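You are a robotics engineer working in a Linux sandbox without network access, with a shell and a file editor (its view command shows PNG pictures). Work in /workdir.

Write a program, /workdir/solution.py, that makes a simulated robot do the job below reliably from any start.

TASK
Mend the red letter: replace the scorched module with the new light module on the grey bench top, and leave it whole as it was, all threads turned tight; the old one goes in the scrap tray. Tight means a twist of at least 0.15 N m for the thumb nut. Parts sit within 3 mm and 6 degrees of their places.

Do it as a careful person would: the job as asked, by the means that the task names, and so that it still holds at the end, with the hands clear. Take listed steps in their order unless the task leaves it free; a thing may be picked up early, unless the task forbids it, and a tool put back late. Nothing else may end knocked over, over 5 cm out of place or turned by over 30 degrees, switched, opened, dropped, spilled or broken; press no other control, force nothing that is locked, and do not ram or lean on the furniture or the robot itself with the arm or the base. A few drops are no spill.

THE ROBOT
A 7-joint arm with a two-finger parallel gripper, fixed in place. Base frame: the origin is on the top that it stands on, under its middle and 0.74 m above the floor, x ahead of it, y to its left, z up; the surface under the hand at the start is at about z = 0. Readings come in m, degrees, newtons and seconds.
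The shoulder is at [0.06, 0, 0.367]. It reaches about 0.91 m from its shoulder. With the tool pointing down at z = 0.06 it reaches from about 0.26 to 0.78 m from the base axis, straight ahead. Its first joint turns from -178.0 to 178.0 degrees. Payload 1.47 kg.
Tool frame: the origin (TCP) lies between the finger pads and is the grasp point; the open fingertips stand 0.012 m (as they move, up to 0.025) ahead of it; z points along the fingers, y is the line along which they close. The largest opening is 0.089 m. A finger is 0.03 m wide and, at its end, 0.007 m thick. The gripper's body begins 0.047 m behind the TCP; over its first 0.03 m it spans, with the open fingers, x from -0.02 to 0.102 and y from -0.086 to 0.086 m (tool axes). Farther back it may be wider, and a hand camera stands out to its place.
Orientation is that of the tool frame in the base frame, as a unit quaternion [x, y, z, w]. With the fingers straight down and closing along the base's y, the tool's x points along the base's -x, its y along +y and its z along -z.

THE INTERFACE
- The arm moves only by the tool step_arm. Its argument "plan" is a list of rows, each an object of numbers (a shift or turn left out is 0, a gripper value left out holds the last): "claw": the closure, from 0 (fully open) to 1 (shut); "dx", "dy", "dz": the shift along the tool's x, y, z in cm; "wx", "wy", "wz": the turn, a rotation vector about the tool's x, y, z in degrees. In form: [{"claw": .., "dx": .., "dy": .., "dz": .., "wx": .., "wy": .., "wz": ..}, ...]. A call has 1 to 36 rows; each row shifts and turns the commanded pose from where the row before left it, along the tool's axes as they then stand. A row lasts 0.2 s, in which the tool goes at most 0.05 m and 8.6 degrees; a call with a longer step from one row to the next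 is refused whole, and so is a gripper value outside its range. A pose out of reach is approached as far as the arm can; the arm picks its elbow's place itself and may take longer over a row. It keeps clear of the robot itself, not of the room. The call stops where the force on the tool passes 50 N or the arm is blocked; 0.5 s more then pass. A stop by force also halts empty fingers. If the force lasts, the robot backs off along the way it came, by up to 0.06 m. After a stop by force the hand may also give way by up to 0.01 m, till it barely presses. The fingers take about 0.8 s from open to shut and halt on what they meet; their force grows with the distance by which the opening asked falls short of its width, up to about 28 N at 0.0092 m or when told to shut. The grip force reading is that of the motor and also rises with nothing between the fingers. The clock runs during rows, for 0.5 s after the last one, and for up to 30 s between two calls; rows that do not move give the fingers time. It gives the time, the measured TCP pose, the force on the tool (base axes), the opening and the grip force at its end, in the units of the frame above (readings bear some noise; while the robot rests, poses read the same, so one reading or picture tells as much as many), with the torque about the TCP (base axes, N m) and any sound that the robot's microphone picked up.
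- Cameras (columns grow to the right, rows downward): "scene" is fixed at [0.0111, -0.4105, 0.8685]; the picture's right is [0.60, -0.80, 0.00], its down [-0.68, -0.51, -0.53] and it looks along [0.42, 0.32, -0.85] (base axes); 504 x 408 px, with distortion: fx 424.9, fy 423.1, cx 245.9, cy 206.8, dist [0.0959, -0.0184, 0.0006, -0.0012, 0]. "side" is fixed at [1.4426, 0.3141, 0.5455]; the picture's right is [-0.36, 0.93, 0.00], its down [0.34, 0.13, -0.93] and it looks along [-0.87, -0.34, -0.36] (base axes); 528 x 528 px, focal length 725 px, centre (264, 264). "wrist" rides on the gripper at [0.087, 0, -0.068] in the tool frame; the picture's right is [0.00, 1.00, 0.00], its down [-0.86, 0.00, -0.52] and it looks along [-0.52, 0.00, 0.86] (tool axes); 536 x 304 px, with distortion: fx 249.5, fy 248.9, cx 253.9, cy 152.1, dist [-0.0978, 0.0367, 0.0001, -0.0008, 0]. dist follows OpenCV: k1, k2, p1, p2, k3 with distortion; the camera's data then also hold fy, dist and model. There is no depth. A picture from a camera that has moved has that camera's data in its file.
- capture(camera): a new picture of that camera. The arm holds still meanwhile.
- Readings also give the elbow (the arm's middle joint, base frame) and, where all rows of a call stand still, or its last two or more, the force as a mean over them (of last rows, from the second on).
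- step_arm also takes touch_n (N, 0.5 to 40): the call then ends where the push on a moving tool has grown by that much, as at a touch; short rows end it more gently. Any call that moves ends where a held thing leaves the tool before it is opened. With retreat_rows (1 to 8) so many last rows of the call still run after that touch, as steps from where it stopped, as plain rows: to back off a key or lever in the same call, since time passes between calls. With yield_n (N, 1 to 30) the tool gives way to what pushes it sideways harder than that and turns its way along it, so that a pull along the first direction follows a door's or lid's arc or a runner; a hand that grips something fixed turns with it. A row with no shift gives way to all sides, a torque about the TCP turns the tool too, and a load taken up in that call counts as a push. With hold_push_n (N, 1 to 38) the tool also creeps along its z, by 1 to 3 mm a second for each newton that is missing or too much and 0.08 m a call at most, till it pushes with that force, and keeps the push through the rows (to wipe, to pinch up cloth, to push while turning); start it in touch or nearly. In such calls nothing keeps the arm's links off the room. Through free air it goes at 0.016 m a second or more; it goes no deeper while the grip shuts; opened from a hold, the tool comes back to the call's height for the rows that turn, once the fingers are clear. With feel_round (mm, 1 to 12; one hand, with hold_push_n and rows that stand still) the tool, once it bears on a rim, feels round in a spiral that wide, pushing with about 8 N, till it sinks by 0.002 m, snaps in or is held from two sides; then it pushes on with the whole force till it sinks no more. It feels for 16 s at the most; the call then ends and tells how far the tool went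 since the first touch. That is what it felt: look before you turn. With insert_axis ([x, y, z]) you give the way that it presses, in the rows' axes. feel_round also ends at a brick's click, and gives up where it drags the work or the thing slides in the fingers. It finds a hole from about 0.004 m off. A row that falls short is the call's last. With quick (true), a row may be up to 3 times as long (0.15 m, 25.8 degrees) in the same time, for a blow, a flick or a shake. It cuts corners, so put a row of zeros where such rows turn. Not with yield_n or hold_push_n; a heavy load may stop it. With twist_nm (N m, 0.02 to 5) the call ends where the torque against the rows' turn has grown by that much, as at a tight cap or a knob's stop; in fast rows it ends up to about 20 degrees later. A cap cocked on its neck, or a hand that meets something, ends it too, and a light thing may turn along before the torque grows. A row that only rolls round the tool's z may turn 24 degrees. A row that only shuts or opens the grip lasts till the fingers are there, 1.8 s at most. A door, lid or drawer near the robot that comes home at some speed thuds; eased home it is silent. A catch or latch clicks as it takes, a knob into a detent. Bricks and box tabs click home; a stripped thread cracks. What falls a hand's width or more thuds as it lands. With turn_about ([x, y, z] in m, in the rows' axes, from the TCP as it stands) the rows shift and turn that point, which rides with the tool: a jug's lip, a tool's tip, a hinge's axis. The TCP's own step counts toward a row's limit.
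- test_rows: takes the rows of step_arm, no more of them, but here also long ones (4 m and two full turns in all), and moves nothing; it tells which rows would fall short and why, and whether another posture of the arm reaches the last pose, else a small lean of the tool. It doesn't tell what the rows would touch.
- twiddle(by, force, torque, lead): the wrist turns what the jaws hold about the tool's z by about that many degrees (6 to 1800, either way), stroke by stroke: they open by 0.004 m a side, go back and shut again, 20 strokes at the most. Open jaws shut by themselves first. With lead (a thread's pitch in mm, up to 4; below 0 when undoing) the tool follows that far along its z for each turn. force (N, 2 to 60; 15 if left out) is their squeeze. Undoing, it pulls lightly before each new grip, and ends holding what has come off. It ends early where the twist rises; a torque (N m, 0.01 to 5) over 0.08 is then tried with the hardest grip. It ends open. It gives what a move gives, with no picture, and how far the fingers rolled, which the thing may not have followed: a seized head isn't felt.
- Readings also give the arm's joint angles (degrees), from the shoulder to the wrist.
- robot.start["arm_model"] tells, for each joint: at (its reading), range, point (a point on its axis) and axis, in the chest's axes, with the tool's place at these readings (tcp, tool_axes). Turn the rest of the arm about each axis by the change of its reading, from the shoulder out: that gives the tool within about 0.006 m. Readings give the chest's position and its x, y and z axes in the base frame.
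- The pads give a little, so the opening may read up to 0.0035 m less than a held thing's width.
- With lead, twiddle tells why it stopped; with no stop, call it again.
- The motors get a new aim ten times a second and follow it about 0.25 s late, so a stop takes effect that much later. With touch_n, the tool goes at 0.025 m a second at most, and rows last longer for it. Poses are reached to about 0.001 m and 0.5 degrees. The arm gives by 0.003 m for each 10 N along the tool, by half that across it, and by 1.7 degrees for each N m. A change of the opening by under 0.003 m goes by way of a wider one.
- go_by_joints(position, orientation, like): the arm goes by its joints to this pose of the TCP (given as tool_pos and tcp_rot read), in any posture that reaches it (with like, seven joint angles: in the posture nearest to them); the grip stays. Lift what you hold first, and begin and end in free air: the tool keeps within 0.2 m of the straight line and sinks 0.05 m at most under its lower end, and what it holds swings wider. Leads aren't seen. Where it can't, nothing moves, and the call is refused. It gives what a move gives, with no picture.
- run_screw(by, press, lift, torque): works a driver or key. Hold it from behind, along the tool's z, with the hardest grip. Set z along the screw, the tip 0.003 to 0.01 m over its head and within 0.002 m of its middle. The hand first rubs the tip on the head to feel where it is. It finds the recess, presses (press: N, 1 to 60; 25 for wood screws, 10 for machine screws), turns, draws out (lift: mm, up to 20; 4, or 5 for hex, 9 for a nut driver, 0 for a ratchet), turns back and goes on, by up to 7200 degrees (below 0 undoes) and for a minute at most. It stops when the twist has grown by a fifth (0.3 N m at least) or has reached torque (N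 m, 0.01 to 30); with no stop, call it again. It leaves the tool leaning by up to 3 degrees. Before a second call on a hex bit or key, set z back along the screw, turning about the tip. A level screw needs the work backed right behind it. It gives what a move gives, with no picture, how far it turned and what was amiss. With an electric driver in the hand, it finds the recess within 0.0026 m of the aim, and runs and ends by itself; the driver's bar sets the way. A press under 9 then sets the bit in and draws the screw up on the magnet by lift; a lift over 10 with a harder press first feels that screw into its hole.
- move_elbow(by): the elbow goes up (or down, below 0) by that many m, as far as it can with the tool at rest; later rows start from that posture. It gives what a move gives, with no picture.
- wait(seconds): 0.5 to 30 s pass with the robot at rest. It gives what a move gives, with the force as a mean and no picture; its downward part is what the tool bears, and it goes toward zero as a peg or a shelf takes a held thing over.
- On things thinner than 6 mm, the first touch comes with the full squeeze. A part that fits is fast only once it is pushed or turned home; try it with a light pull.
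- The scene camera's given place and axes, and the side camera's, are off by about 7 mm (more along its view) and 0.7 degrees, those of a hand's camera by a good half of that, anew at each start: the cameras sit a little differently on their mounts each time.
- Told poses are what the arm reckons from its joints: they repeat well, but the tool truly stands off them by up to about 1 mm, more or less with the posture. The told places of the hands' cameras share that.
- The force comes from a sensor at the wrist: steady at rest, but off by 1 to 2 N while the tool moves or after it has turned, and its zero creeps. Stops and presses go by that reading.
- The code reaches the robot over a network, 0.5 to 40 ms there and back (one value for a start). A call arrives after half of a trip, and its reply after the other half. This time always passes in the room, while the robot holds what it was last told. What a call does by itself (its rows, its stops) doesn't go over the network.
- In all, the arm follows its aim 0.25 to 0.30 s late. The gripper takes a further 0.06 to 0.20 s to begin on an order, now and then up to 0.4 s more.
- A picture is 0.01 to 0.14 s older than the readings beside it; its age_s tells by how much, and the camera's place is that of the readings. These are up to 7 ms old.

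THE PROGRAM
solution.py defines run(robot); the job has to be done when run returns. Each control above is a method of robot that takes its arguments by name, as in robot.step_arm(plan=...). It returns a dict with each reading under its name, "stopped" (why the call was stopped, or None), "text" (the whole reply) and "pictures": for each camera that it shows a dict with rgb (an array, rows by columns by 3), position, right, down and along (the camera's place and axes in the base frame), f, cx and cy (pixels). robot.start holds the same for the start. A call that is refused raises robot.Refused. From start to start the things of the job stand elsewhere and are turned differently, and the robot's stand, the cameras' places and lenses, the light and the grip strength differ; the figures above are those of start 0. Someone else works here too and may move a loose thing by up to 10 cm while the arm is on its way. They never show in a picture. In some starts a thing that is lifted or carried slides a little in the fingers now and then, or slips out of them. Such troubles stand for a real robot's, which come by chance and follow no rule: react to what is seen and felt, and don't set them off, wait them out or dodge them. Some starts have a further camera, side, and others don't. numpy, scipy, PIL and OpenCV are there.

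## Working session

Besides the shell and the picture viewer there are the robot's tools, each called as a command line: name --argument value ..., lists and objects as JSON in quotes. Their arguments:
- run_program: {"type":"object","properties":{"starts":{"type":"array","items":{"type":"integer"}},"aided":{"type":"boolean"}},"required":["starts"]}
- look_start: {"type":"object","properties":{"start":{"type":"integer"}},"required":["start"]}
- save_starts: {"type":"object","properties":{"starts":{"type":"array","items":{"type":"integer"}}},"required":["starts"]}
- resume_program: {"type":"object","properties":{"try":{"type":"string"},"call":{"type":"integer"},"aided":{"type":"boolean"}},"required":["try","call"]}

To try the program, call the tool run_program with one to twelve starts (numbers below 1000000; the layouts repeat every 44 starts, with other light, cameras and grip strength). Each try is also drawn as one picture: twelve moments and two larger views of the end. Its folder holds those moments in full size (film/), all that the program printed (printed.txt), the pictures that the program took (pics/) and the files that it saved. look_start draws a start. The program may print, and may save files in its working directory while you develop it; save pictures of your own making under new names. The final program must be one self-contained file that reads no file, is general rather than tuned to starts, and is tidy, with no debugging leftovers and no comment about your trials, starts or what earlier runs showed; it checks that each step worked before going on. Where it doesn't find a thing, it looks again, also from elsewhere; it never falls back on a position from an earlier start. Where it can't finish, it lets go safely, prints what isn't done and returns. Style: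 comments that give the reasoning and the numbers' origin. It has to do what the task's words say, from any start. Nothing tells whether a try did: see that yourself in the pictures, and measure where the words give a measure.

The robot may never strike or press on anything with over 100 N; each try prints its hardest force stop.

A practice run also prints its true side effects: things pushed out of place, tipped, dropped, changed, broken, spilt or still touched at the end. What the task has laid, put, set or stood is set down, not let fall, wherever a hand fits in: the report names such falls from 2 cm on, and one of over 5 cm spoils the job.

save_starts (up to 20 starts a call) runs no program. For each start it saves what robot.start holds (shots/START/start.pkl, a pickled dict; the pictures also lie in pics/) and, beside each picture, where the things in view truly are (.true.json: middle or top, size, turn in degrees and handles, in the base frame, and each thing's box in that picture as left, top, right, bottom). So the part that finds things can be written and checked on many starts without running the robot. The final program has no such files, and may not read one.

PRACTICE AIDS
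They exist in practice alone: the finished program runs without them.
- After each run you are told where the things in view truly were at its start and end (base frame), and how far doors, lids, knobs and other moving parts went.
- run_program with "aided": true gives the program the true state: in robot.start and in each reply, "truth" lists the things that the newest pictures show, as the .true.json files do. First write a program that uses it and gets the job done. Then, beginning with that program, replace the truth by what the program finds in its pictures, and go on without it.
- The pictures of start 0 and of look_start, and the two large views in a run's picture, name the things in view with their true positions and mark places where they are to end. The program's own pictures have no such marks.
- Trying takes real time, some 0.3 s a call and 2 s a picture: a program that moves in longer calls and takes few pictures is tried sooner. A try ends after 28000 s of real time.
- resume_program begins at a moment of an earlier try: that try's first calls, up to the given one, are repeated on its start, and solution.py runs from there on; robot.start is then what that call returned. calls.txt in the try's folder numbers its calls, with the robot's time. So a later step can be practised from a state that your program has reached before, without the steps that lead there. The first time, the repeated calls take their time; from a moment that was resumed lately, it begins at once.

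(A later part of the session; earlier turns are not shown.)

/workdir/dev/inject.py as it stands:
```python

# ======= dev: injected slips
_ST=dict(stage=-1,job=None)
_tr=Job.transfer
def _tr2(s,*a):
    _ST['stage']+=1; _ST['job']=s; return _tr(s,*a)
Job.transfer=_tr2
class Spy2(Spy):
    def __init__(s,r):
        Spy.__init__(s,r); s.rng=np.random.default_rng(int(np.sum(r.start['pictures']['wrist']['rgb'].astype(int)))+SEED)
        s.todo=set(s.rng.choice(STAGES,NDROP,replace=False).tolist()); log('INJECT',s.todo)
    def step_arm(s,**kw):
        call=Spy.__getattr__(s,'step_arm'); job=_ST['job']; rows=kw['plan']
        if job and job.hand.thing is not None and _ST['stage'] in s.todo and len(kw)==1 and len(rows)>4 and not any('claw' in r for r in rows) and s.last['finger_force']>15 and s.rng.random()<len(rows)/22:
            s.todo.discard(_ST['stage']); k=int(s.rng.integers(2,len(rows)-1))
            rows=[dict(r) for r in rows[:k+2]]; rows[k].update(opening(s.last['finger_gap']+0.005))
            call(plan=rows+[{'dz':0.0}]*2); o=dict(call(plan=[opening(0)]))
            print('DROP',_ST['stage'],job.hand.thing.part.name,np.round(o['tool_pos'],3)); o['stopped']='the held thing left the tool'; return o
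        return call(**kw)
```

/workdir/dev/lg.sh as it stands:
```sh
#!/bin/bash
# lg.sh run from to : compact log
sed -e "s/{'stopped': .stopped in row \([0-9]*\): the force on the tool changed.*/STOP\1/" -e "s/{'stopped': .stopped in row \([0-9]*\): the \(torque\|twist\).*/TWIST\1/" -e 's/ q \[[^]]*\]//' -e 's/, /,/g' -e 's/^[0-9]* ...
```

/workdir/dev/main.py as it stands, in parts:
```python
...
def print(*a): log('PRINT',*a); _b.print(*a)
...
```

```bash
cd /workdir && dev/lg.sh 041_start13004 0 100 150 | grep -v "plan_\|test_rows" | head -44
```

```text
>> release letter(252.3 -212.2 0.0 y-179.2 t0.0)
#1 step n=1 t770 (303.6 -291.8 81.3 y-92.3 t0.5) F [0.06,-0.01,-0.08] T [0.02,0.0,0.0] g58.4/0 
#2 step n=5 t772 (303.5 -291.8 120.8 y-92.3 t0.5) F [-0.02,-0.06,0.21] T [-0.01,0.0,0.01] g58.4/0 
   confirm letter (252.3 -212.2 0.0 y-179.2 t0.0) -> (253.3 -210.9 -0.0 y-179.3 t0.0) share 0.97 
   confirm thumb nut (302.3 -292.8 50.0 y-179.3 t0.0) -> (302.2 -293.5 50.0 y-179.3 t0.0) share 1.00 
>> sits thumb nut(302.2 -293.5 50.0 y-179.3 t0.0)
PRINT on stud True sits True
>> pick thumb nut(302.2 -293.5 50.0 y-179.3 t0.0)
>> grasp thumb nut(302.2 -293.5 50.0 y-179.3 t0.0)
#4 step n=1 t773 (303.5 -291.9 120.7 y-92.3 t0.5) F [0.03,-0.04,-0.13] T [0.0,0.03,0.0] g36.4/0 
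#5 step n=7 t775 (302.6 -293.4 118.8 y-119.3 t0.1) F [0.35,-0.18,-0.04] T [0.02,0.05,-0.01] g36.4/0 
   confirm thumb nut (302.2 -293.5 50.0 y-179.3 t0.0) -> (302.0 -293.5 50.0 y-179.3 t0.0) share 0.97 
#8 step n=3 t776 (302.6 -293.9 112.5 y-119.2 t0.1) F [0.16,-0.29,0.0] T [0.01,0.03,0.0] g36.4/0 
#9 step n=3 t777 (302.4 -292.5 112.7 y-119.2 t0.3) F [0.33,0.15,0.08] T [0.02,0.06,0.01] g36.4/0 
#10 step n=3 t778 (303.1 -293.5 113.6 y-119.2 t0.1) F [0.21,0.01,0.09] T [0.02,0.04,0.02] g36.4/0 
#11 step n=3 t780 (301.8 -293.2 112.4 y-119.7 t0.1) F [0.16,0.09,0.0] T [-0.02,0.05,0.01] g36.4/0 
#12 step touch_n=4 n=9 t782 (303.2 -293.8 78.4 y-119.3 t0.1) F [-0.3,0.0,0.0] T [0.01,-0.03,0.01] g36.4/0 
>> shut_on
#13 step n=1 t783 (302.8 -293.7 78.4 y-119.2 t0.2) F [0.08,0.17,0.11] T [-0.03,-0.01,0.03] g22.7/28 
#14 step n=1 t784 (302.8 -293.7 78.4 y-119.2 t0.2) F [0.44,0.12,0.07] T [0.01,0.0,0.01] g22.7/28 
   fit ['NUT'] (302.0 -293.5 50.0 y-179.2 t0.0) -> (302.5 -293.2 50.0 y-179.2 t0.0) 1.00
>> draws_free
#16 step touch_n=3 n=9 t785 (302.3 -293.8 78.3 y-119.2 t0.1) F [-0.2,-0.4,0.1] T [0.06,0.02,-0.04] g22.7/27 STOP2
#17 step touch_n=3 n=9 t786 (302.3 -293.8 78.0 y-119.2 t0.1) F [-0.5,0.4,-0.2] T [0.03,0.04,-0.02] g22.7/28 STOP2
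#18 step touch_n=3 n=9 t787 (302.2 -293.8 77.9 y-119.2 t0.1) F [-0.4,0.4,0.0] T [0.02,0.0,-0.05] g22.7/28 STOP2
#19 step n=3 t789 (303.2 -293.2 77.9 y-119.1 t0.1) F [-0.87,-0.46,-0.21] T [-0.07,-0.03,0.05] g22.7/28 
>> let_go
#20 step touch_n=3 n=15 t790 (303.5 -293.6 77.9 y-119.1 t0.1) F [-0.8,0.7,-0.2] T [0.07,0.05,0.01] g22.7/28 STOP3
#21 step n=1 t792 (303.1 -293.5 76.7 y-119.1 t0.2) F [-0.15,0.18,-0.21] T [0.0,-0.01,0.0] g37.1/0 
#22 step n=6 t794 (302.8 -293.8 125.3 y-119.1 t0.1) F [-0.13,0.15,0.12] T [-0.05,0.02,0.0] g37.1/0 
>> sight_letter
#23 step n=9 t796 (254.5 -210.4 169.5 y-164.4 t0.0) F [-0.16,0.23,-0.24] T [-0.01,0.06,-0.01] g37.1/0 
   search red shell 0.70(243.3 -215.9 10.0 y-175.2 t0.0) 0.2s
   fit ['SHELL'] (243.3 -215.9 10.0 y-175.2 t0.0) -> (243.8 -215.5 10.0 y-175.5 t0.0) 0.23
   fit ['PLAQUE'] (253.3 -210.9 0.0 y-179.3 t0.0) -> (253.4 -211.6 -0.0 y-179.0 t0.0) 0.94
   fit ['PLAQUE'] (243.8 -215.5 0.0 y-175.5 t0.0) -> (242.4 -214.0 -0.0 y-177.2 t0.0) 0.40
>> find_loose thumb nut(303.1 -293.2 49.5 y-179.1 t0.1)
#25 step n=1 t798 (254.5 -210.5 169.4 y-164.4 t0.0) F [0.5,0.01,-0.32] T [-0.02,0.07,-0.01] g88.9/0 
>> poses_of_small thumb nut(303.1 -293.2 49.5 y-179.1 t0.1)
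>> look_round
#26 step n=17 t802 (305.7 -262.7 201.2 y84.9 t0.4) F [1.18,0.19,-0.85] T [-0.08,0.16,-0.04] g88.9/0 
#28 step n=15 t805 (333.3 -296.2 199.3 y-5.5 t0.5) F [1.12,0.13,-0.74] T [-0.07,0.14,-0.04] g88.9/0 
#30 step n=15 t809 (300.7 -322.8 200.0 y-95.5 t0.4) F [1.09,0.14,-0.57] T [-0.07,0.19,-0.04] g88.9/0 
#32 step n=36 t817 (273.8 -290.1 199.4 y175.0 t0.2) F [0.43,0.12,-0.37] T [-0.01,0.09,0.0] g88.9/0 
```

```bash
cd /workdir && ls && cat dev/build.sh && wc -l src/*.py
```

```text
dev
log.txt
pics
runs
shots
solution.py
src
start0
#!/bin/bash
# build.sh [extra dev files]: dev build with logging;  build.sh final: tidy build; build.sh inject SEED NDROP STAGES
cd /workdir
if [ "$1" = final ]; then cat src/[a-z]_*.py > solution.py
elif [ "$1" = inject ]; then (cat src/[a-z]_*.py dev/wrap.py dev/main.py; echo "SEED,NDROP,STAGES=$2,$3,${4:-list(range(10))}"; cat dev/inject.py) > solution.py
else cat src/[a-z]_*.py "$@" dev/wrap.py dev/main.py > solution.py; fi
python -c "import ast;ast.parse(open('solution.py').read())" && wc -l solution.py
   104 src/a_head.py
   194 src/b_parts.py
   181 src/c_view.py
   222 src/d_search.py
   175 src/e_body.py
    68 src/e_room.py
   301 src/f_arm.py
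   310 src/g_eyes.py
   335 src/h_hand.py
   333 src/i_job.py
  2223 total
```

```bash
cd /workdir && cat src/h_hand.py src/i_job.py
```

```text
# ---------------------------------------------------------------- grips

# The fingers come down this much wider than what they are to hold; in a tight spot, only by the second figure.
LEEWAY, LEAST_LEEWAY = 0.014, 0.006
# The tool's pose in a part's frame, the width held, the cost of choosing it, and the roll to be made there.
Grip = namedtuple("Grip", "pose width cost sweep leeway", defaults=(0, 0, LEEWAY))
# The look before a grip is taken from this far back, where the fingers don't hide the thing.
HOVER = 0.04
# Leans about the closing line. Leaning further towards the camera (below 0), the camera meets the bench.
LEANS = (-28, -16, 0, 16, 28, 40, 50)
# Between flat fingers a thing can slide along the tool's x and z, and turn about its y. For a small thing,
# one picture can't tell these apart, so what is seen is put down to the slide that its weight makes.
IN_FINGERS, DOWN_FINGERS = (0.01, 0.0005, 0.005, 0.5, 10, 0.5), (1e-6, 0.0005, 0.005, 1e-4, 1e-4, 0.5)


def upright_grip(x, y, tips, yaw, width, cost=0.0, sweep=0):
    """A grip from above, with the fingertips that high over the part's underside."""
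    return Grip(down(x, y, tips + tip_reach(width), yaw), width, cost, sweep)


def ell_grips(tips, width, cost=0):
    """Grips across the strokes of the L.

    Best is the stem beside the centre of mass, with the camera towards the bend, where it sees corners.
    The others are for a part that has fallen among other things.
    """
    spots = [(BEND[0], -0.023 + along, 270, 100 * along) for along in np.arange(0, 0.11, 0.015)]
    spots += [(along, BEND[1], 180, 8 + 100 * along) for along in np.arange(0, 0.07, 0.015)]
    return [upright_grip(x, y, tips, yaw + flip, width, cost + more + flip / 60)
            for x, y, yaw, more in spots for flip in (0, 180)]


def strokes(sweeps):
    """The rolls at which a stroke on a nut may begin, with its length and the cost of a short one."""
    return [(roll, sweep, 360 / sweep - 2) for sweep in sweeps for roll in range(0, 360, 30 if sweep > 60 else 15)]


# The cradles' brackets stand 4 mm high under the fingertips. The plate is so thin that it is held
# safely only with the tips well past it, which they can't be when it lies flat on the bench.
NUT_TIPS = 0.003
GRIPS = {THUMB_NUT: [upright_grip(0, 0, NUT_TIPS, yaw, NUT_WIDTH) for yaw in range(0, 360, 30)],
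         RED_SHELL: ell_grips(0.012, SHELL_WIDTH),
         REFLECTOR: [grip for tips, cost in ((-0.008, 0), (-0.004, 4), (-0.0003, 8), (0.001, 16))
                     for grip in ell_grips(tips, PLATE_WIDTH, cost)],
         SCORCHED_MODULE: [upright_grip(0, 0, 0.0053, yaw, MODULE_WIDTH) for yaw in (0, 180)],
         LIGHT_MODULE: [upright_grip(0, 0, 0.0048, yaw, MODULE_WIDTH) for yaw in (0, 180)]}


def leaning_grips(thing, to_right):
    """Grips for a small thing that lies tipped over, or where the hand can't get straight above it.

    If it is to be righted, those cost least from which another lean brings it nearest to upright.
    """
    pose, grips = thing.pose, []
    corners, middle = apply(pose, thing.part.corners), apply(pose, thing.part.middle)
    # The fingers lie flat on it at quarter turns from its most level axis.
    axis = pose[:3, 2] if abs(pose[2, 2]) < 0.5 else pose[:3, 0]
    for yaw in range(0, 360, 15):
        for lean in LEANS[:-1]:
            # The tips pass its middle by 3.5 mm. Leaning, they hold it as near to their lower corner,
            # 0.015 off their axis, as keeps that corner off the ground.
            ground = (np.ptp(corners[:, 2]) / 2 - 0.0035 * np.cos(np.radians(lean))) / np.sin(np.radians(lean or 1))
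            aside = np.sign(lean) * np.clip(0.015 - abs(ground), 0, 0.009)
            tool = (down(*middle, np.degrees(np.arctan2(axis[1], axis[0])) + yaw) @ turn(y=lean)
                    @ shift(aside, 0, 0.0035 - tip_reach(MODULE_WIDTH)))
            left = min(tilt_of(down(0, 0, 0, 0) @ turn(y=other) @ inv(tool) @ pose) for other in LEANS)
            # Between top and underside a module is held by the tip of its lens.
            on_lens = abs(tool[:3, 1] @ pose[:3, 2])
            cost = abs(lean) / 40 + (yaw % 90 > 0) + 2 * on_lens + to_right * max(left - 15, 0) / 10
            grips.append(Grip(inv(pose) @ tool, np.ptp(corners @ tool[:3, 1]) + on_lens * LENS_RADIUS, cost))
    return grips


def hand_probes(gap):
    """Balls that must stay clear of the things: fine ones over the fingertips, coarse ones for the rest."""
    x, y, z = np.meshgrid(np.linspace(-0.015, 0.015, 7), np.outer((-1, 1), gap / 2 + np.array([0, 0.004, 0.008])),
                          tip_reach(gap) - np.array([0, 0.008, 0.016, 0.03]))
    return np.vstack([np.column_stack([x.ravel(), y.ravel(), z.ravel(), 0 * z.ravel()]), hand_balls(gap)[6:]])


def visit(end, back, sweep):
    """The tool's poses when it comes from back to end, rolls by sweep and leaves again."""
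    # The posture creeps over many strokes, so there must be room for a tenth more.
    rolled = [end @ turn(z=part * sweep) for part in (0.55, 1.1)] if sweep else []
    return [back, end, *rolled, drawn_back([end, *rolled][-1], TRAVEL_HEIGHT)]


# ---------------------------------------------------------------- picking and placing

class Hand:
    """Picks things up and sets them down. The seat of a held thing is its pose in the tool's frame."""

    def __init__(self, arm, eyes, scene):
        self.arm, self.eyes, self.scene = arm, eyes, scene
        self.thing = None
        # The lines along which the fingers have shut in vain since they last held something.
        self.misses = []

    @property
    def empty(self):
        """Nothing is narrower than a module is high, and the pads yield by up to 3.5 mm."""
        return self.thing is None or self.arm.gap < MODULE_HEIGHT - 0.004

    def clearance(self, tool, thing, gap):
        """How far the hand is there from all but that thing."""
        probes = hand_probes(gap)
        return (self.scene.distance(apply(tool, probes[:, :3]), thing) - probes[:, 3]).min()

    def with_room(self, thing, grips):
        """Those grips whose fingers meet nothing else while they shut. Tight ones and failed ones cost more."""
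        for grip in grips:
            # The tips may just graze what the thing lies on, but nothing beside it.
            tool = raised(thing.pose @ grip.pose, 0.002)
            failures = sum(abs(tool[:3, 1] @ miss) > 0.95 for miss in self.misses)
            for leeway, more in ((LEEWAY, 0), (LEAST_LEEWAY, 6)):
                clear = min(self.clearance(tool, thing, grip.width + part * leeway) for part in (0, 0.5, 1))
                if clear > 0.0008:
                    yield grip._replace(cost=grip.cost + more + crowding(clear, 0.002) + failures, leeway=leeway)
                    break

    def grasp(self, thing, grips, limit=TOO_TIGHT):
        """Shut the fingers on the thing with the best of the grips. Gives that grip, or None if it missed."""
        grips = list(self.with_room(thing, grips))
        if not grips:
            raise OutOfReach(f"the fingers have no room beside the {thing.part.name}")
        self.arm.open_to(min(grip.width for grip in grips) + LEEWAY)
        ends = [thing.pose @ grip.pose for grip in grips]
        grip = grips[self.arm.go([(visit(end, end @ shift(z=-HOVER), grip.sweep), grip.cost)
                                  for end, grip in zip(ends, grips)], limit)]
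        self.arm.open_to(grip.width + grip.leeway)
        # It may have been moved while the arm was on its way.
        if not thing.upright or self.eyes.still_there(self.arm.look(), thing):
            end = thing.pose @ grip.pose
            self.arm.move_exactly(end @ shift(z=0.005 - HOVER))
            if not self.arm.feel(end, 4, 0.004) or norm(change(self.arm.pose, end)[0]) < 0.0025:
                # A module gripped askew may turn between the fingers until it lies flat on them.
                if self.shut_on(MODULE_HEIGHT if thing.part.small else grip.width, grip.width):
                    self.misses = []
                    return grip
                self.arm.open_to(grip.width + grip.leeway)
            self.misses.append(end[:3, 1])
            self.arm.move(end @ shift(z=-HOVER))
        self.eyes.find_again(thing)
        return None

    def shut_on(self, least, most):
        """Shut the fingers; tells whether they hold something of such a width, given that the pads yield.

        The tips go forward as they shut, so they aren't shut fully over a thing that they have missed.
        """
        for gap in (least - 0.007, 0):
            self.arm.run_rows([opening(gap)])
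            if not least - 0.004 < self.arm.gap < most + 0.004:
                return False
        return True

    def take_over(self, thing):
        self.thing = thing
        thing.hand_to(self.arm)
        if not thing.part.small:
            middles = lifted(np.vstack([np.array(CRADLES)[:, :2], STUDS]), thing.part.height / 2)
            self.arm.load = np.column_stack([apply(thing.seat, middles), [SHELL_WIDTH / 2] * len(middles)])

    def pick(self, thing, grips, limit=TOO_TIGHT):
        """Grasp the thing and lift it; tells whether that worked."""
        grip = self.grasp(thing, grips, limit)
        if grip is None:
            return False
        way_back = -HOVER * (thing.pose @ grip.pose)[:3, 2]
        # See how it lies in the shut fingers, while it still rests at its known height.
        if thing.upright and not thing.part.small:
            self.eyes.confirm(self.arm.look(), thing)
        elif thing.upright:
            # The fingers have turned it their own way. A wider search would catch their edges.
            squared = flat(*thing.pose[:3, 3], yaw_of(self.arm.pose @ inv(grip.pose)))
            pose, share = fit([self.arm.look()], thing.part.shape, squared, UNTURNED, 4)
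            thing.pose = pose if share > AGREES else squared
        self.take_over(thing)
        if not thing.part.small:
            self.lift_large()
        elif not self.draws_free(way_back, 0.005):
            # It hangs on the letter, so one of the two isn't where it was thought to be.
            self.let_go()
            self.eyes.sight_letter()
            self.eyes.find_loose(thing)
        return self.thing is thing

    def lift_large(self):
        """Shell and plate go straight up and slowly, since they ride up their studs."""
        self.arm.move(raised(self.arm.pose, HOVER), step=0.005)
        if not self.thing.upright:
            # Carried aslant, its low end would sweep over the other things.
            high = at_least(self.arm.pose, TRAVEL_HEIGHT + SAG)
            self.arm.move(high, changed(high, 0, -lean_of(high)), step=0.01)

    def draws_free(self, way, step):
        """Pull a small thing that way, with half of the 6 N that the letter weighs; if it stays fast, go back."""
        low = self.arm.pose
        for _ in range(3):
            if not self.arm.feel(changed(low, way), 3, step):
                return True
            # A stop with no pull on the hand is only a push being eased, or a nut springing free of the stud's side.
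            if self.arm.pull > 2:
                break
        self.arm.move(low)
        return False

    def check_hold(self):
        """See that the thing is still held, and how it lies now. Gives the picture."""
        thing = self.thing
        if self.empty:
            raise Lost(f"the {thing.part.name} slipped out of the fingers")
        view, tool = self.arm.look(), self.arm.pose
        slack = DOWN_FINGERS if thing.part.small else IN_FINGERS

        def slid(x, z, tip, cant=0):
            guess = tool @ shift(x, 0, z + 0.02) @ turn(cant, tip) @ shift(z=-0.02) @ thing.seat
            return fit([view], thing.part.shape, guess, FREE if cant else slack, 8 if tip else 4, axes=tool[:3, :3])

        pose, share = best(slid(0, z, 0) for z in (0, 0.003, 0.006, 0.009))
        for z in np.arange(0, SAG, 0.005):
            if share < 0.85 and not thing.part.small:
                pose, share = best([(pose, share), *(slid(x, z, tip) for x in (-0.005, 0, 0.005)
                                                     for tip in (-12, -6, -2, 2, 6, 12))])
        if share < 0.85 and thing.part is REFLECTOR:
            # The thin plate may also cant, when one of its edges slides further than the other.
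            pose, share = unless_beaten((pose, share), (slid(0, z, tip, cant) for z in (0, 0.005, 0.01)
                                                        for tip in (-6, -2, 2, 6) for cant in (-12, -6, 6, 12)))
        # A small part's slide is measured no better than 1.2 mm.
        if share > AGREES and (not thing.part.small or change(thing.pose, pose)[0] @ tool[:3, 2] > 0.0012):
            thing.pose = pose
        return view

    def tool_for(self, pose):
        """The tool's pose that brings the held thing to this one."""
        return pose @ inv(self.thing.seat)

    def height_over(self, pose):
        """How high the gripped spot of the held thing still is over where it belongs."""
        return self.arm.pose[2, 3] - self.tool_for(pose)[2, 3]

    def bring(self, base, places, above):
        """Carry the held thing that far above the best of the places on the base.

        Gives that place, or None if the base has been moved meanwhile.
        """
        ends = [self.tool_for(Thing(None, base, place.seat).pose) for place in places]
        place = places[self.arm.go([(visit(end, raised(end, above), place.sweep), place.cost)
                                    for end, place in zip(ends, places)])]
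        view = self.check_hold()
        return place if base is None or self.eyes.still_there(view, base) else None

    def set_down(self, base, places):
        """Set the held thing down by touch, on another place if something is in the way; tells whether it was."""
        while places:
            place = self.bring(base, places, HOVER)
            if place is None:
                break
            pose = Thing(None, base, place.seat).pose
            # Where the fingertips reach under the thing, they land first.
            sooner = max(0, -self.clearance(self.tool_for(pose), self.thing, self.arm.gap))
            end = raised(self.tool_for(pose), sooner)
            self.arm.move(raised(end, 0.03))
            if not self.arm.feel(raised(end, 0.005), 3, 0.004):
                self.arm.feel(raised(self.arm.pose, -0.012), 2, 0.001)
            if self.height_over(pose) < sooner + 0.008:
                self.release(base, pose)
                return True
            self.arm.move(raised(end, HOVER))
            places = [other for other in places if apart(other.seat, place.seat) > self.thing.part.radius]
        return False

    def insert(self, seat, mouth, home):
        """Lower the held thing into a seat on the letter whose mouth is that high over it; tells whether it is in.

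        The play is no wider than the arm's steps. So where the thing lands on a rim it is rubbed
        round, and failing that lifted and tried a little to the side. Under the height home it is in.
< truncated lines 278-376 >
....take_off_nut, scene.nuts[1])),
                ("take off the shell", self.take_off_shell),
                ("take off the reflector plate", self.take_off_plate),
                ("put the scorched module in the scrap tray", self.scrap_old_module),
                ("fit the new module", self.fit_new_module),
                ("put back the reflector plate", self.put_back_plate),
                ("put back the shell", self.put_back_shell),
                ("screw the first thumb nut tight", partial(self.put_back_nut, scene.nuts[0], STUDS[0])),
                ("screw the second thumb nut tight", partial(self.put_back_nut, scene.nuts[1], STUDS[1])),
                ("check the finished letter", self.check_letter)]

    # ------------------------------------------------------------ moving a thing, whatever befalls it

    def transfer(self, thing, base, put):
        """Pick the thing up and call put, until that tells that it lies on the base as it should."""
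        for _ in range(ATTEMPTS):
            try:
                if self.fetch(thing) and put():
                    return
                if self.hand.thing is thing:
                    # Either it or the base isn't where it is thought to be: begin afresh with an empty hand.
                    self.put_aside(thing)
                    self.eyes.find_again(base)
            except Lost:
                # A slip is noticed up to a second late, by when the tool may have gone on by 0.2.
                back = change(self.arm.pose, self.arm.before)[0]
                thing.pose = changed(thing.pose, back * 0.1 / max(norm(back), 0.2))
                self.hand.let_go()
                self.eyes.find_loose(thing)
            except OutOfReach:
                if not self.on_stud(thing):
                    raise
                # The arm has less room than foreseen: leave the nut on its stud, and go on with shorter strokes.
                self.sweeps = self.sweeps[1:] or self.sweeps
                self.hand.let_go()
                thing.hand_to(self.letter)
        raise Trouble(f"the {thing.part.name} couldn't be brought to its place")

    def fetch(self, thing):
        """Get the thing into the hand, upright and in its proper grip; tells whether that worked."""
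        for _ in range(ATTEMPTS):
            if self.on_stud(thing):
                if self.unscrew(thing):
                    return True
                continue
            try:
                if tilt_of(thing.pose) < (2 if thing.part.small else max(LEANS)):
                    if self.hand.pick(thing, GRIPS[thing.part], TOO_TIGHT / 2 if thing.part.small else TOO_TIGHT):
                        return True
                    continue
            except OutOfReach:
                pass
            if not thing.part.small:
                raise Trouble(f"the {thing.part.name} lies where it can't be gripped")
            scrap = thing.part is SCORCHED_MODULE
            if self.hand.pick(thing, leaning_grips(thing, not scrap)):
                if scrap:
                    return True
                self.put_aside(thing)
        return False

    def put_aside(self, thing):
        """Set the held thing on the bare bench, with room for the fingers beside it; tells whether it is upright."""
        for margin in (0.07, 0.03) if thing.part.small else (0.04, 0.022):
            if self.hand.set_down(None, self.places_aside(thing, margin)):
                return thing.upright
        raise Trouble(f"there is no free place for the {thing.part.name}")

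    def places_aside(self, thing, margin):
        outline, yaws = thing.part.shape.points, range(-180, 180, 30)
        if thing.part is RED_SHELL:
            outline = np.vstack([outline, apply(ACROSS_SHELL, PLATE.points)])
        if not thing.part.small:
            return self.scene.free_places(thing, outline, yaws, margin)
        # A small thing is set down as upright as the hand can lean; it topples the rest of the way.
        held = min((down(0, 0, 0, 0) @ turn(y=lean) @ thing.seat for lean in LEANS), key=tilt_of)
        return [Place(spot.seat @ turn(z=yaw) @ self.resting(thing, held), spot.cost)
                for spot in self.scene.free_places(thing, outline, [0], margin)[:6] for yaw in yaws]

    @staticmethod
    def resting(thing, pose):
        """The same attitude, with the thing's middle over the origin and its lowest corner on the ground."""
        return shift(*-apply(pose, thing.part.middle)[:2], -apply(pose, thing.part.corners)[:, 2].min()) @ pose

    def seat(self, thing, seats, above, mouth):
        """Put the held thing into one of its seats on the letter; tells whether it then sits right."""
        place = self.hand.bring(self.letter, [Place(seat) for seat in seats], above)
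        if place is None or not self.hand.insert(place.seat, mouth, 0.002):
            return False
        self.hand.release(self.letter, self.letter.pose @ place.seat)
        return self.sits(thing, place.seat)

    def sits(self, thing, seat):
        """Whether the thing lies in that seat. If it seems not to, the letter may have crept unseen: look first."""
        def close():
            step, rotation = change(thing.seat, seat)
            return norm(step) < SEAT_SHIFT and (thing.part is THUMB_NUT or norm(rotation) < SEAT_TURN)

        if not close():
            pose = thing.pose
            self.eyes.sight_letter()
            thing.pose = pose
        return close()

    # ------------------------------------------------------------ the thumb nuts

    def on_stud(self, thing):
        """A level nut is either on a stud or 0.0145 from it at least; a tilted one may lean on it from nearer."""
        seat = inv(self.letter.pose) @ thing.pose
        return (thing.part is THUMB_NUT and tilt_of(seat) < 45 and SHELL_TOP - 0.003 < seat[2, 3] < STUD_TOP + 0.002
                and min(apart(seat, shift(*stud)) for stud in STUDS) < (0.007 if thing.upright else 0.004))

    def new_grip(self, angle, lower=0.0):
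        """Let go of the nut, roll back by that angle and grip it again, that much lower."""
        lowering = [{"dz": float(100 * lower)}] if lower > 0.001 else []
        self.arm.roll([opening(NUT_CLEAR), *lowering, *roll_rows(angle), opening(0)])
        if self.arm.gap < NUT_WIDTH - 0.005:
            raise Lost("the thumb nut fell off its stud")

    def unscrew(self, nut):
        """Turn a nut off its stud and hold it just above; tells whether it could be gripped.

        The first stroke is a half one: gripped anew across it, the nut is centred both ways.
        """
        nut.pose = flat(*nut.pose[:3, 3], yaw_of(nut.pose))
        grip = self.hand.grasp(nut, [upright_grip(0, 0, NUT_TIPS, roll, NUT_WIDTH, cost, -sweep)
                                     for roll, sweep, cost in strokes(self.sweeps)])
        if grip is None:
            return False
        angle, to_go = grip.sweep / 2, 360 * (NUT_FREE - nut.pose[2, 3]) / PITCH
        while to_go > -1.2 * THREAD:
            # The hand rises after the nut, never before it, so that it presses the loose plaque down.
            rise = PITCH * np.clip(to_go, 0, -angle) / 360
            self.arm.roll([*roll_rows(angle), {"dz": float(-100 * rise)}])
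            nut.pose, to_go = raised(nut.pose, rise), to_go + angle
            if to_go < -120 and self.hand.draws_free((0, 0, 2 * NUT_LEAD_IN), 0.001):
                nut.pose = self.arm.pose @ inv(grip.pose)
                self.hand.take_over(nut)
                return True
            self.new_grip(-angle)
            angle = grip.sweep
        raise Trouble("the thumb nut doesn't come off")

    def screw_down(self, sweep):
        """Turn the held nut down its stud; tells whether it went all the way and is tight."""
        angle, turned = sweep / 2, 0
        slid = self.hand.thing.seat[2, 3] - GRIPS[THUMB_NUT][0].pose[2, 3]
        while turned < 2 * THREAD:
            sink, first = PITCH * np.clip(THREAD - turned, 0, angle) / 360, yaw_of(self.arm.pose)
            # A stop comes late, so the last turn is made slowly and stops sooner.
            per_row, limit = (ROW_ROLL, 1.5 * STIFF) if turned < THREAD - 400 else (10, STIFF)
            stiff = self.arm.roll([{"dz": float(100 * sink)}, *roll_rows(angle, per_row)], twist_nm=limit)
            if stiff:
                angle = wrap(first - yaw_of(self.arm.pose) - 90) + 90
            self.new_grip(-angle, slid)
            angle, turned, slid = sweep, turned + angle, 0
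            if stiff:
                # Tight well before its thread ends, it is cocked and must not be forced.
                home = turned > THREAD - 540
                twist, rolled = self.wring(AMPLE if home else TIGHT, min(sweep, 45))
                if twist > TIGHT:
                    return home
                self.new_grip(-rolled)
                turned += rolled
        return False

    def wring(self, enough, angle):
        """Roll on until the nut takes that twist, by that angle at most, and let go. Gives the twist, and the roll.

        The reading's zero moves with the roll, by 0.1 or more, and after a stop the wrist springs back.
        So this goes by small steps, reads at rest, and takes off what is still read with the fingers open.
        """
        twist, rolled = 0, 0
        while twist <= enough and rolled < angle:
            self.arm.roll(roll_rows(3))
            twist, rolled = max(twist, self.arm.twist), rolled + 3
        self.arm.roll([opening(NUT_CLEAR)])
        return twist - self.arm.twist, rolled

    def take_off_nut(self, nut):
        def put():
            rests = [flat(x, y, PLAQUE_TOP, yaw) for x, y in NUT_RESTS for yaw in range(0, 360, 45)]
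            free = [Place(rest) for rest in rests if all(
                apart(self.letter.pose @ rest, other.pose) > 0.05 for other in self.scene.nuts if other is not nut)]
            return self.hand.set_down(self.letter, free) and nut.upright

        self.eyes.sight_letter()
        self.transfer(nut, self.letter, put)

    def put_back_nut(self, nut, stud):
        def put():
            place = self.hand.bring(self.letter, [Place(flat(*stud, NUT_FREE, roll), cost, sweep)
                                                  for roll, sweep, cost in strokes(self.sweeps)], 0.025)
            if place is None or not self.hand.insert(place.seat, NUT_LEAD_IN, NUT_LEAD_IN / 2):
                return False
            tight = self.screw_down(place.sweep)
            seat = shift(*stud, SHELL_TOP if tight else NUT_FREE)
            self.hand.release(self.letter, self.letter.pose @ seat)
            return self.sits(nut, seat) and tight

        self.eyes.sight_letter()
        self.transfer(nut, self.letter, put)

    # ------------------------------------------------------------ shell, plate and modules

    def take_off_shell(self):
        self.eyes.take_overview()
        self.eyes.sight_letter()
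        self.eyes.map_bench()
        self.transfer(self.scene.shell, None, partial(self.put_aside, self.scene.shell))

    def take_off_plate(self):
        plate, shell = self.scene.plate, self.scene.shell
        self.eyes.sight_letter()
        self.transfer(plate, shell, lambda: self.hand.set_down(shell, [Place(ACROSS_SHELL)]) and plate.upright)

    def find_scorched(self):
        view = self.eyes.sight_letter()
        top = lifted(np.vstack([oblong(0.03, 0.014), oblong(0.012, 0.014)]), MODULE_HEIGHT)
        shades = [np.median(view.colours(view.project(apply(module.pose, top)))) for module in self.scene.modules]
        if min(shades) > 0.6 * np.median(shades):
            raise Trouble("no module looks scorched")
        old = self.scene.modules[np.argmin(shades)]
        old.part, self.cradle = SCORCHED_MODULE, old.seat
        return old

    def scrap_old_module(self):
        def in_tray():
            x, y, z = apply(inv(tray.pose) @ old.pose, old.part.middle)
            return abs(x) < TRAY_LENGTH / 2 - TRAY_FLOOR and abs(y) < TRAY_WIDTH / 2 - TRAY_FLOOR and z < TRAY_HEIGHT

        def put():
            places = [Place(flat(0, 0, TRAY_FLOOR, yaw) @ self.resting(old, old.pose)) for yaw in range(0, 360, 30)]
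            return self.hand.set_down(tray, places) and in_tray()

        tray = self.scene.tray
        self.eyes.find_on_bench(tray)
        old = self.find_scorched()
        try:
            self.transfer(old, tray, put)
        except OutOfReach:
            # Where it has slipped into a corner of the tray, the fingers have no room, and no need.
            if not (self.hand.empty and in_tray()):
                raise

    def fit_new_module(self):
        module, seats = self.scene.new_module, [self.cradle, self.cradle @ turn(z=180)]
        self.eyes.find_on_bench(module)
        self.transfer(module, self.letter, partial(self.seat, module, seats, 0.025, CRADLE_TOP - BOARD_TOP))

    def put_back_plate(self):
        plate, mouth = self.scene.plate, STUD_TOP - PLATE_SEAT
        self.eyes.sight_letter()
        self.transfer(plate, self.letter, partial(self.seat, plate, [shift(z=PLATE_SEAT)], mouth + SAG, mouth))

    def put_back_shell(self):
        # The studs meet the holes in its top when it is 0.014 over the plaque.
        shell, above = self.scene.shell, STUD_TOP - PLAQUE_TOP + SAG
        self.eyes.sight_letter()
        self.transfer(shell, self.letter, partial(self.seat, shell, [shift(z=PLAQUE_TOP)], above, 0.014))

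    def check_letter(self):
        view, shell = self.eyes.sight_letter(), self.scene.shell
        if not self.eyes.confirm(view, shell) or apart(shell.pose, self.letter.pose) > 0.003:
            raise Trouble("the shell isn't seen in its place")
        for stud in STUDS:
            # Where a lamp is mirrored in its top, only the rim keeps its colour.
            rim = apply(self.letter.pose, lifted(circle(*stud, NUT_FACE_RADIUS), SHELL_TOP + NUT_HEIGHT))
            if view.shows(rim).all() and yellowness(view.colours(view.project(rim))).max() < 0.3:
                raise Trouble("a thumb nut isn't seen on its stud")

    def give_up(self):
        """Leave nothing in the hand: what it holds goes on the bench, or else on what is under it."""
        with suppress(Trouble, self.arm.robot.Refused):
            if not self.hand.empty and not self.on_stud(self.hand.thing):
                self.put_aside(self.hand.thing)
        self.hand.let_go()


def run(robot):
    job = Job(robot)
    steps = job.steps()
    for done, (_, step) in enumerate(steps):
        try:
            step()
        except (Trouble, robot.Refused) as trouble:
            print(f"Stopped, because {trouble}. Not done: {'; '.join(name for name, _ in steps[done:])}.")
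            try:
                job.give_up()
            except (Trouble, robot.Refused) as further:
                print(f"The hand couldn't be drawn back, because {further}.")
            return
    print("The letter is mended.")
```

```bash
cd /workdir && dev/build.sh && python -c "
for s in [25004,26011,27019,28023,29031,30037,31042,32010,33031,34040,35046,36023]: print(s, s%44)"
```

```text
2308 solution.py
25004 12
26011 7
27019 3
28023 39
29031 35
30037 29
31042 22
32010 22
33031 31
34040 28
35046 22
36023 31
```

```bash
cd /workdir && ls runs | tail -5 && wc -l solution.py && python -c "
for s in [25004,26011,27019,28023,29031,30037,31042,32013,33031,34040,35026,36033]: print(s, s%44)"
```

```text
040_start21012
040_start22022
040_start23039
040_start24015
041_start13004
2308 solution.py
25004 12
26011 7
27019 3
28023 39
29031 35
30037 29
31042 22
32013 25
33031 31
34040 28
35026 2
36033 41
```

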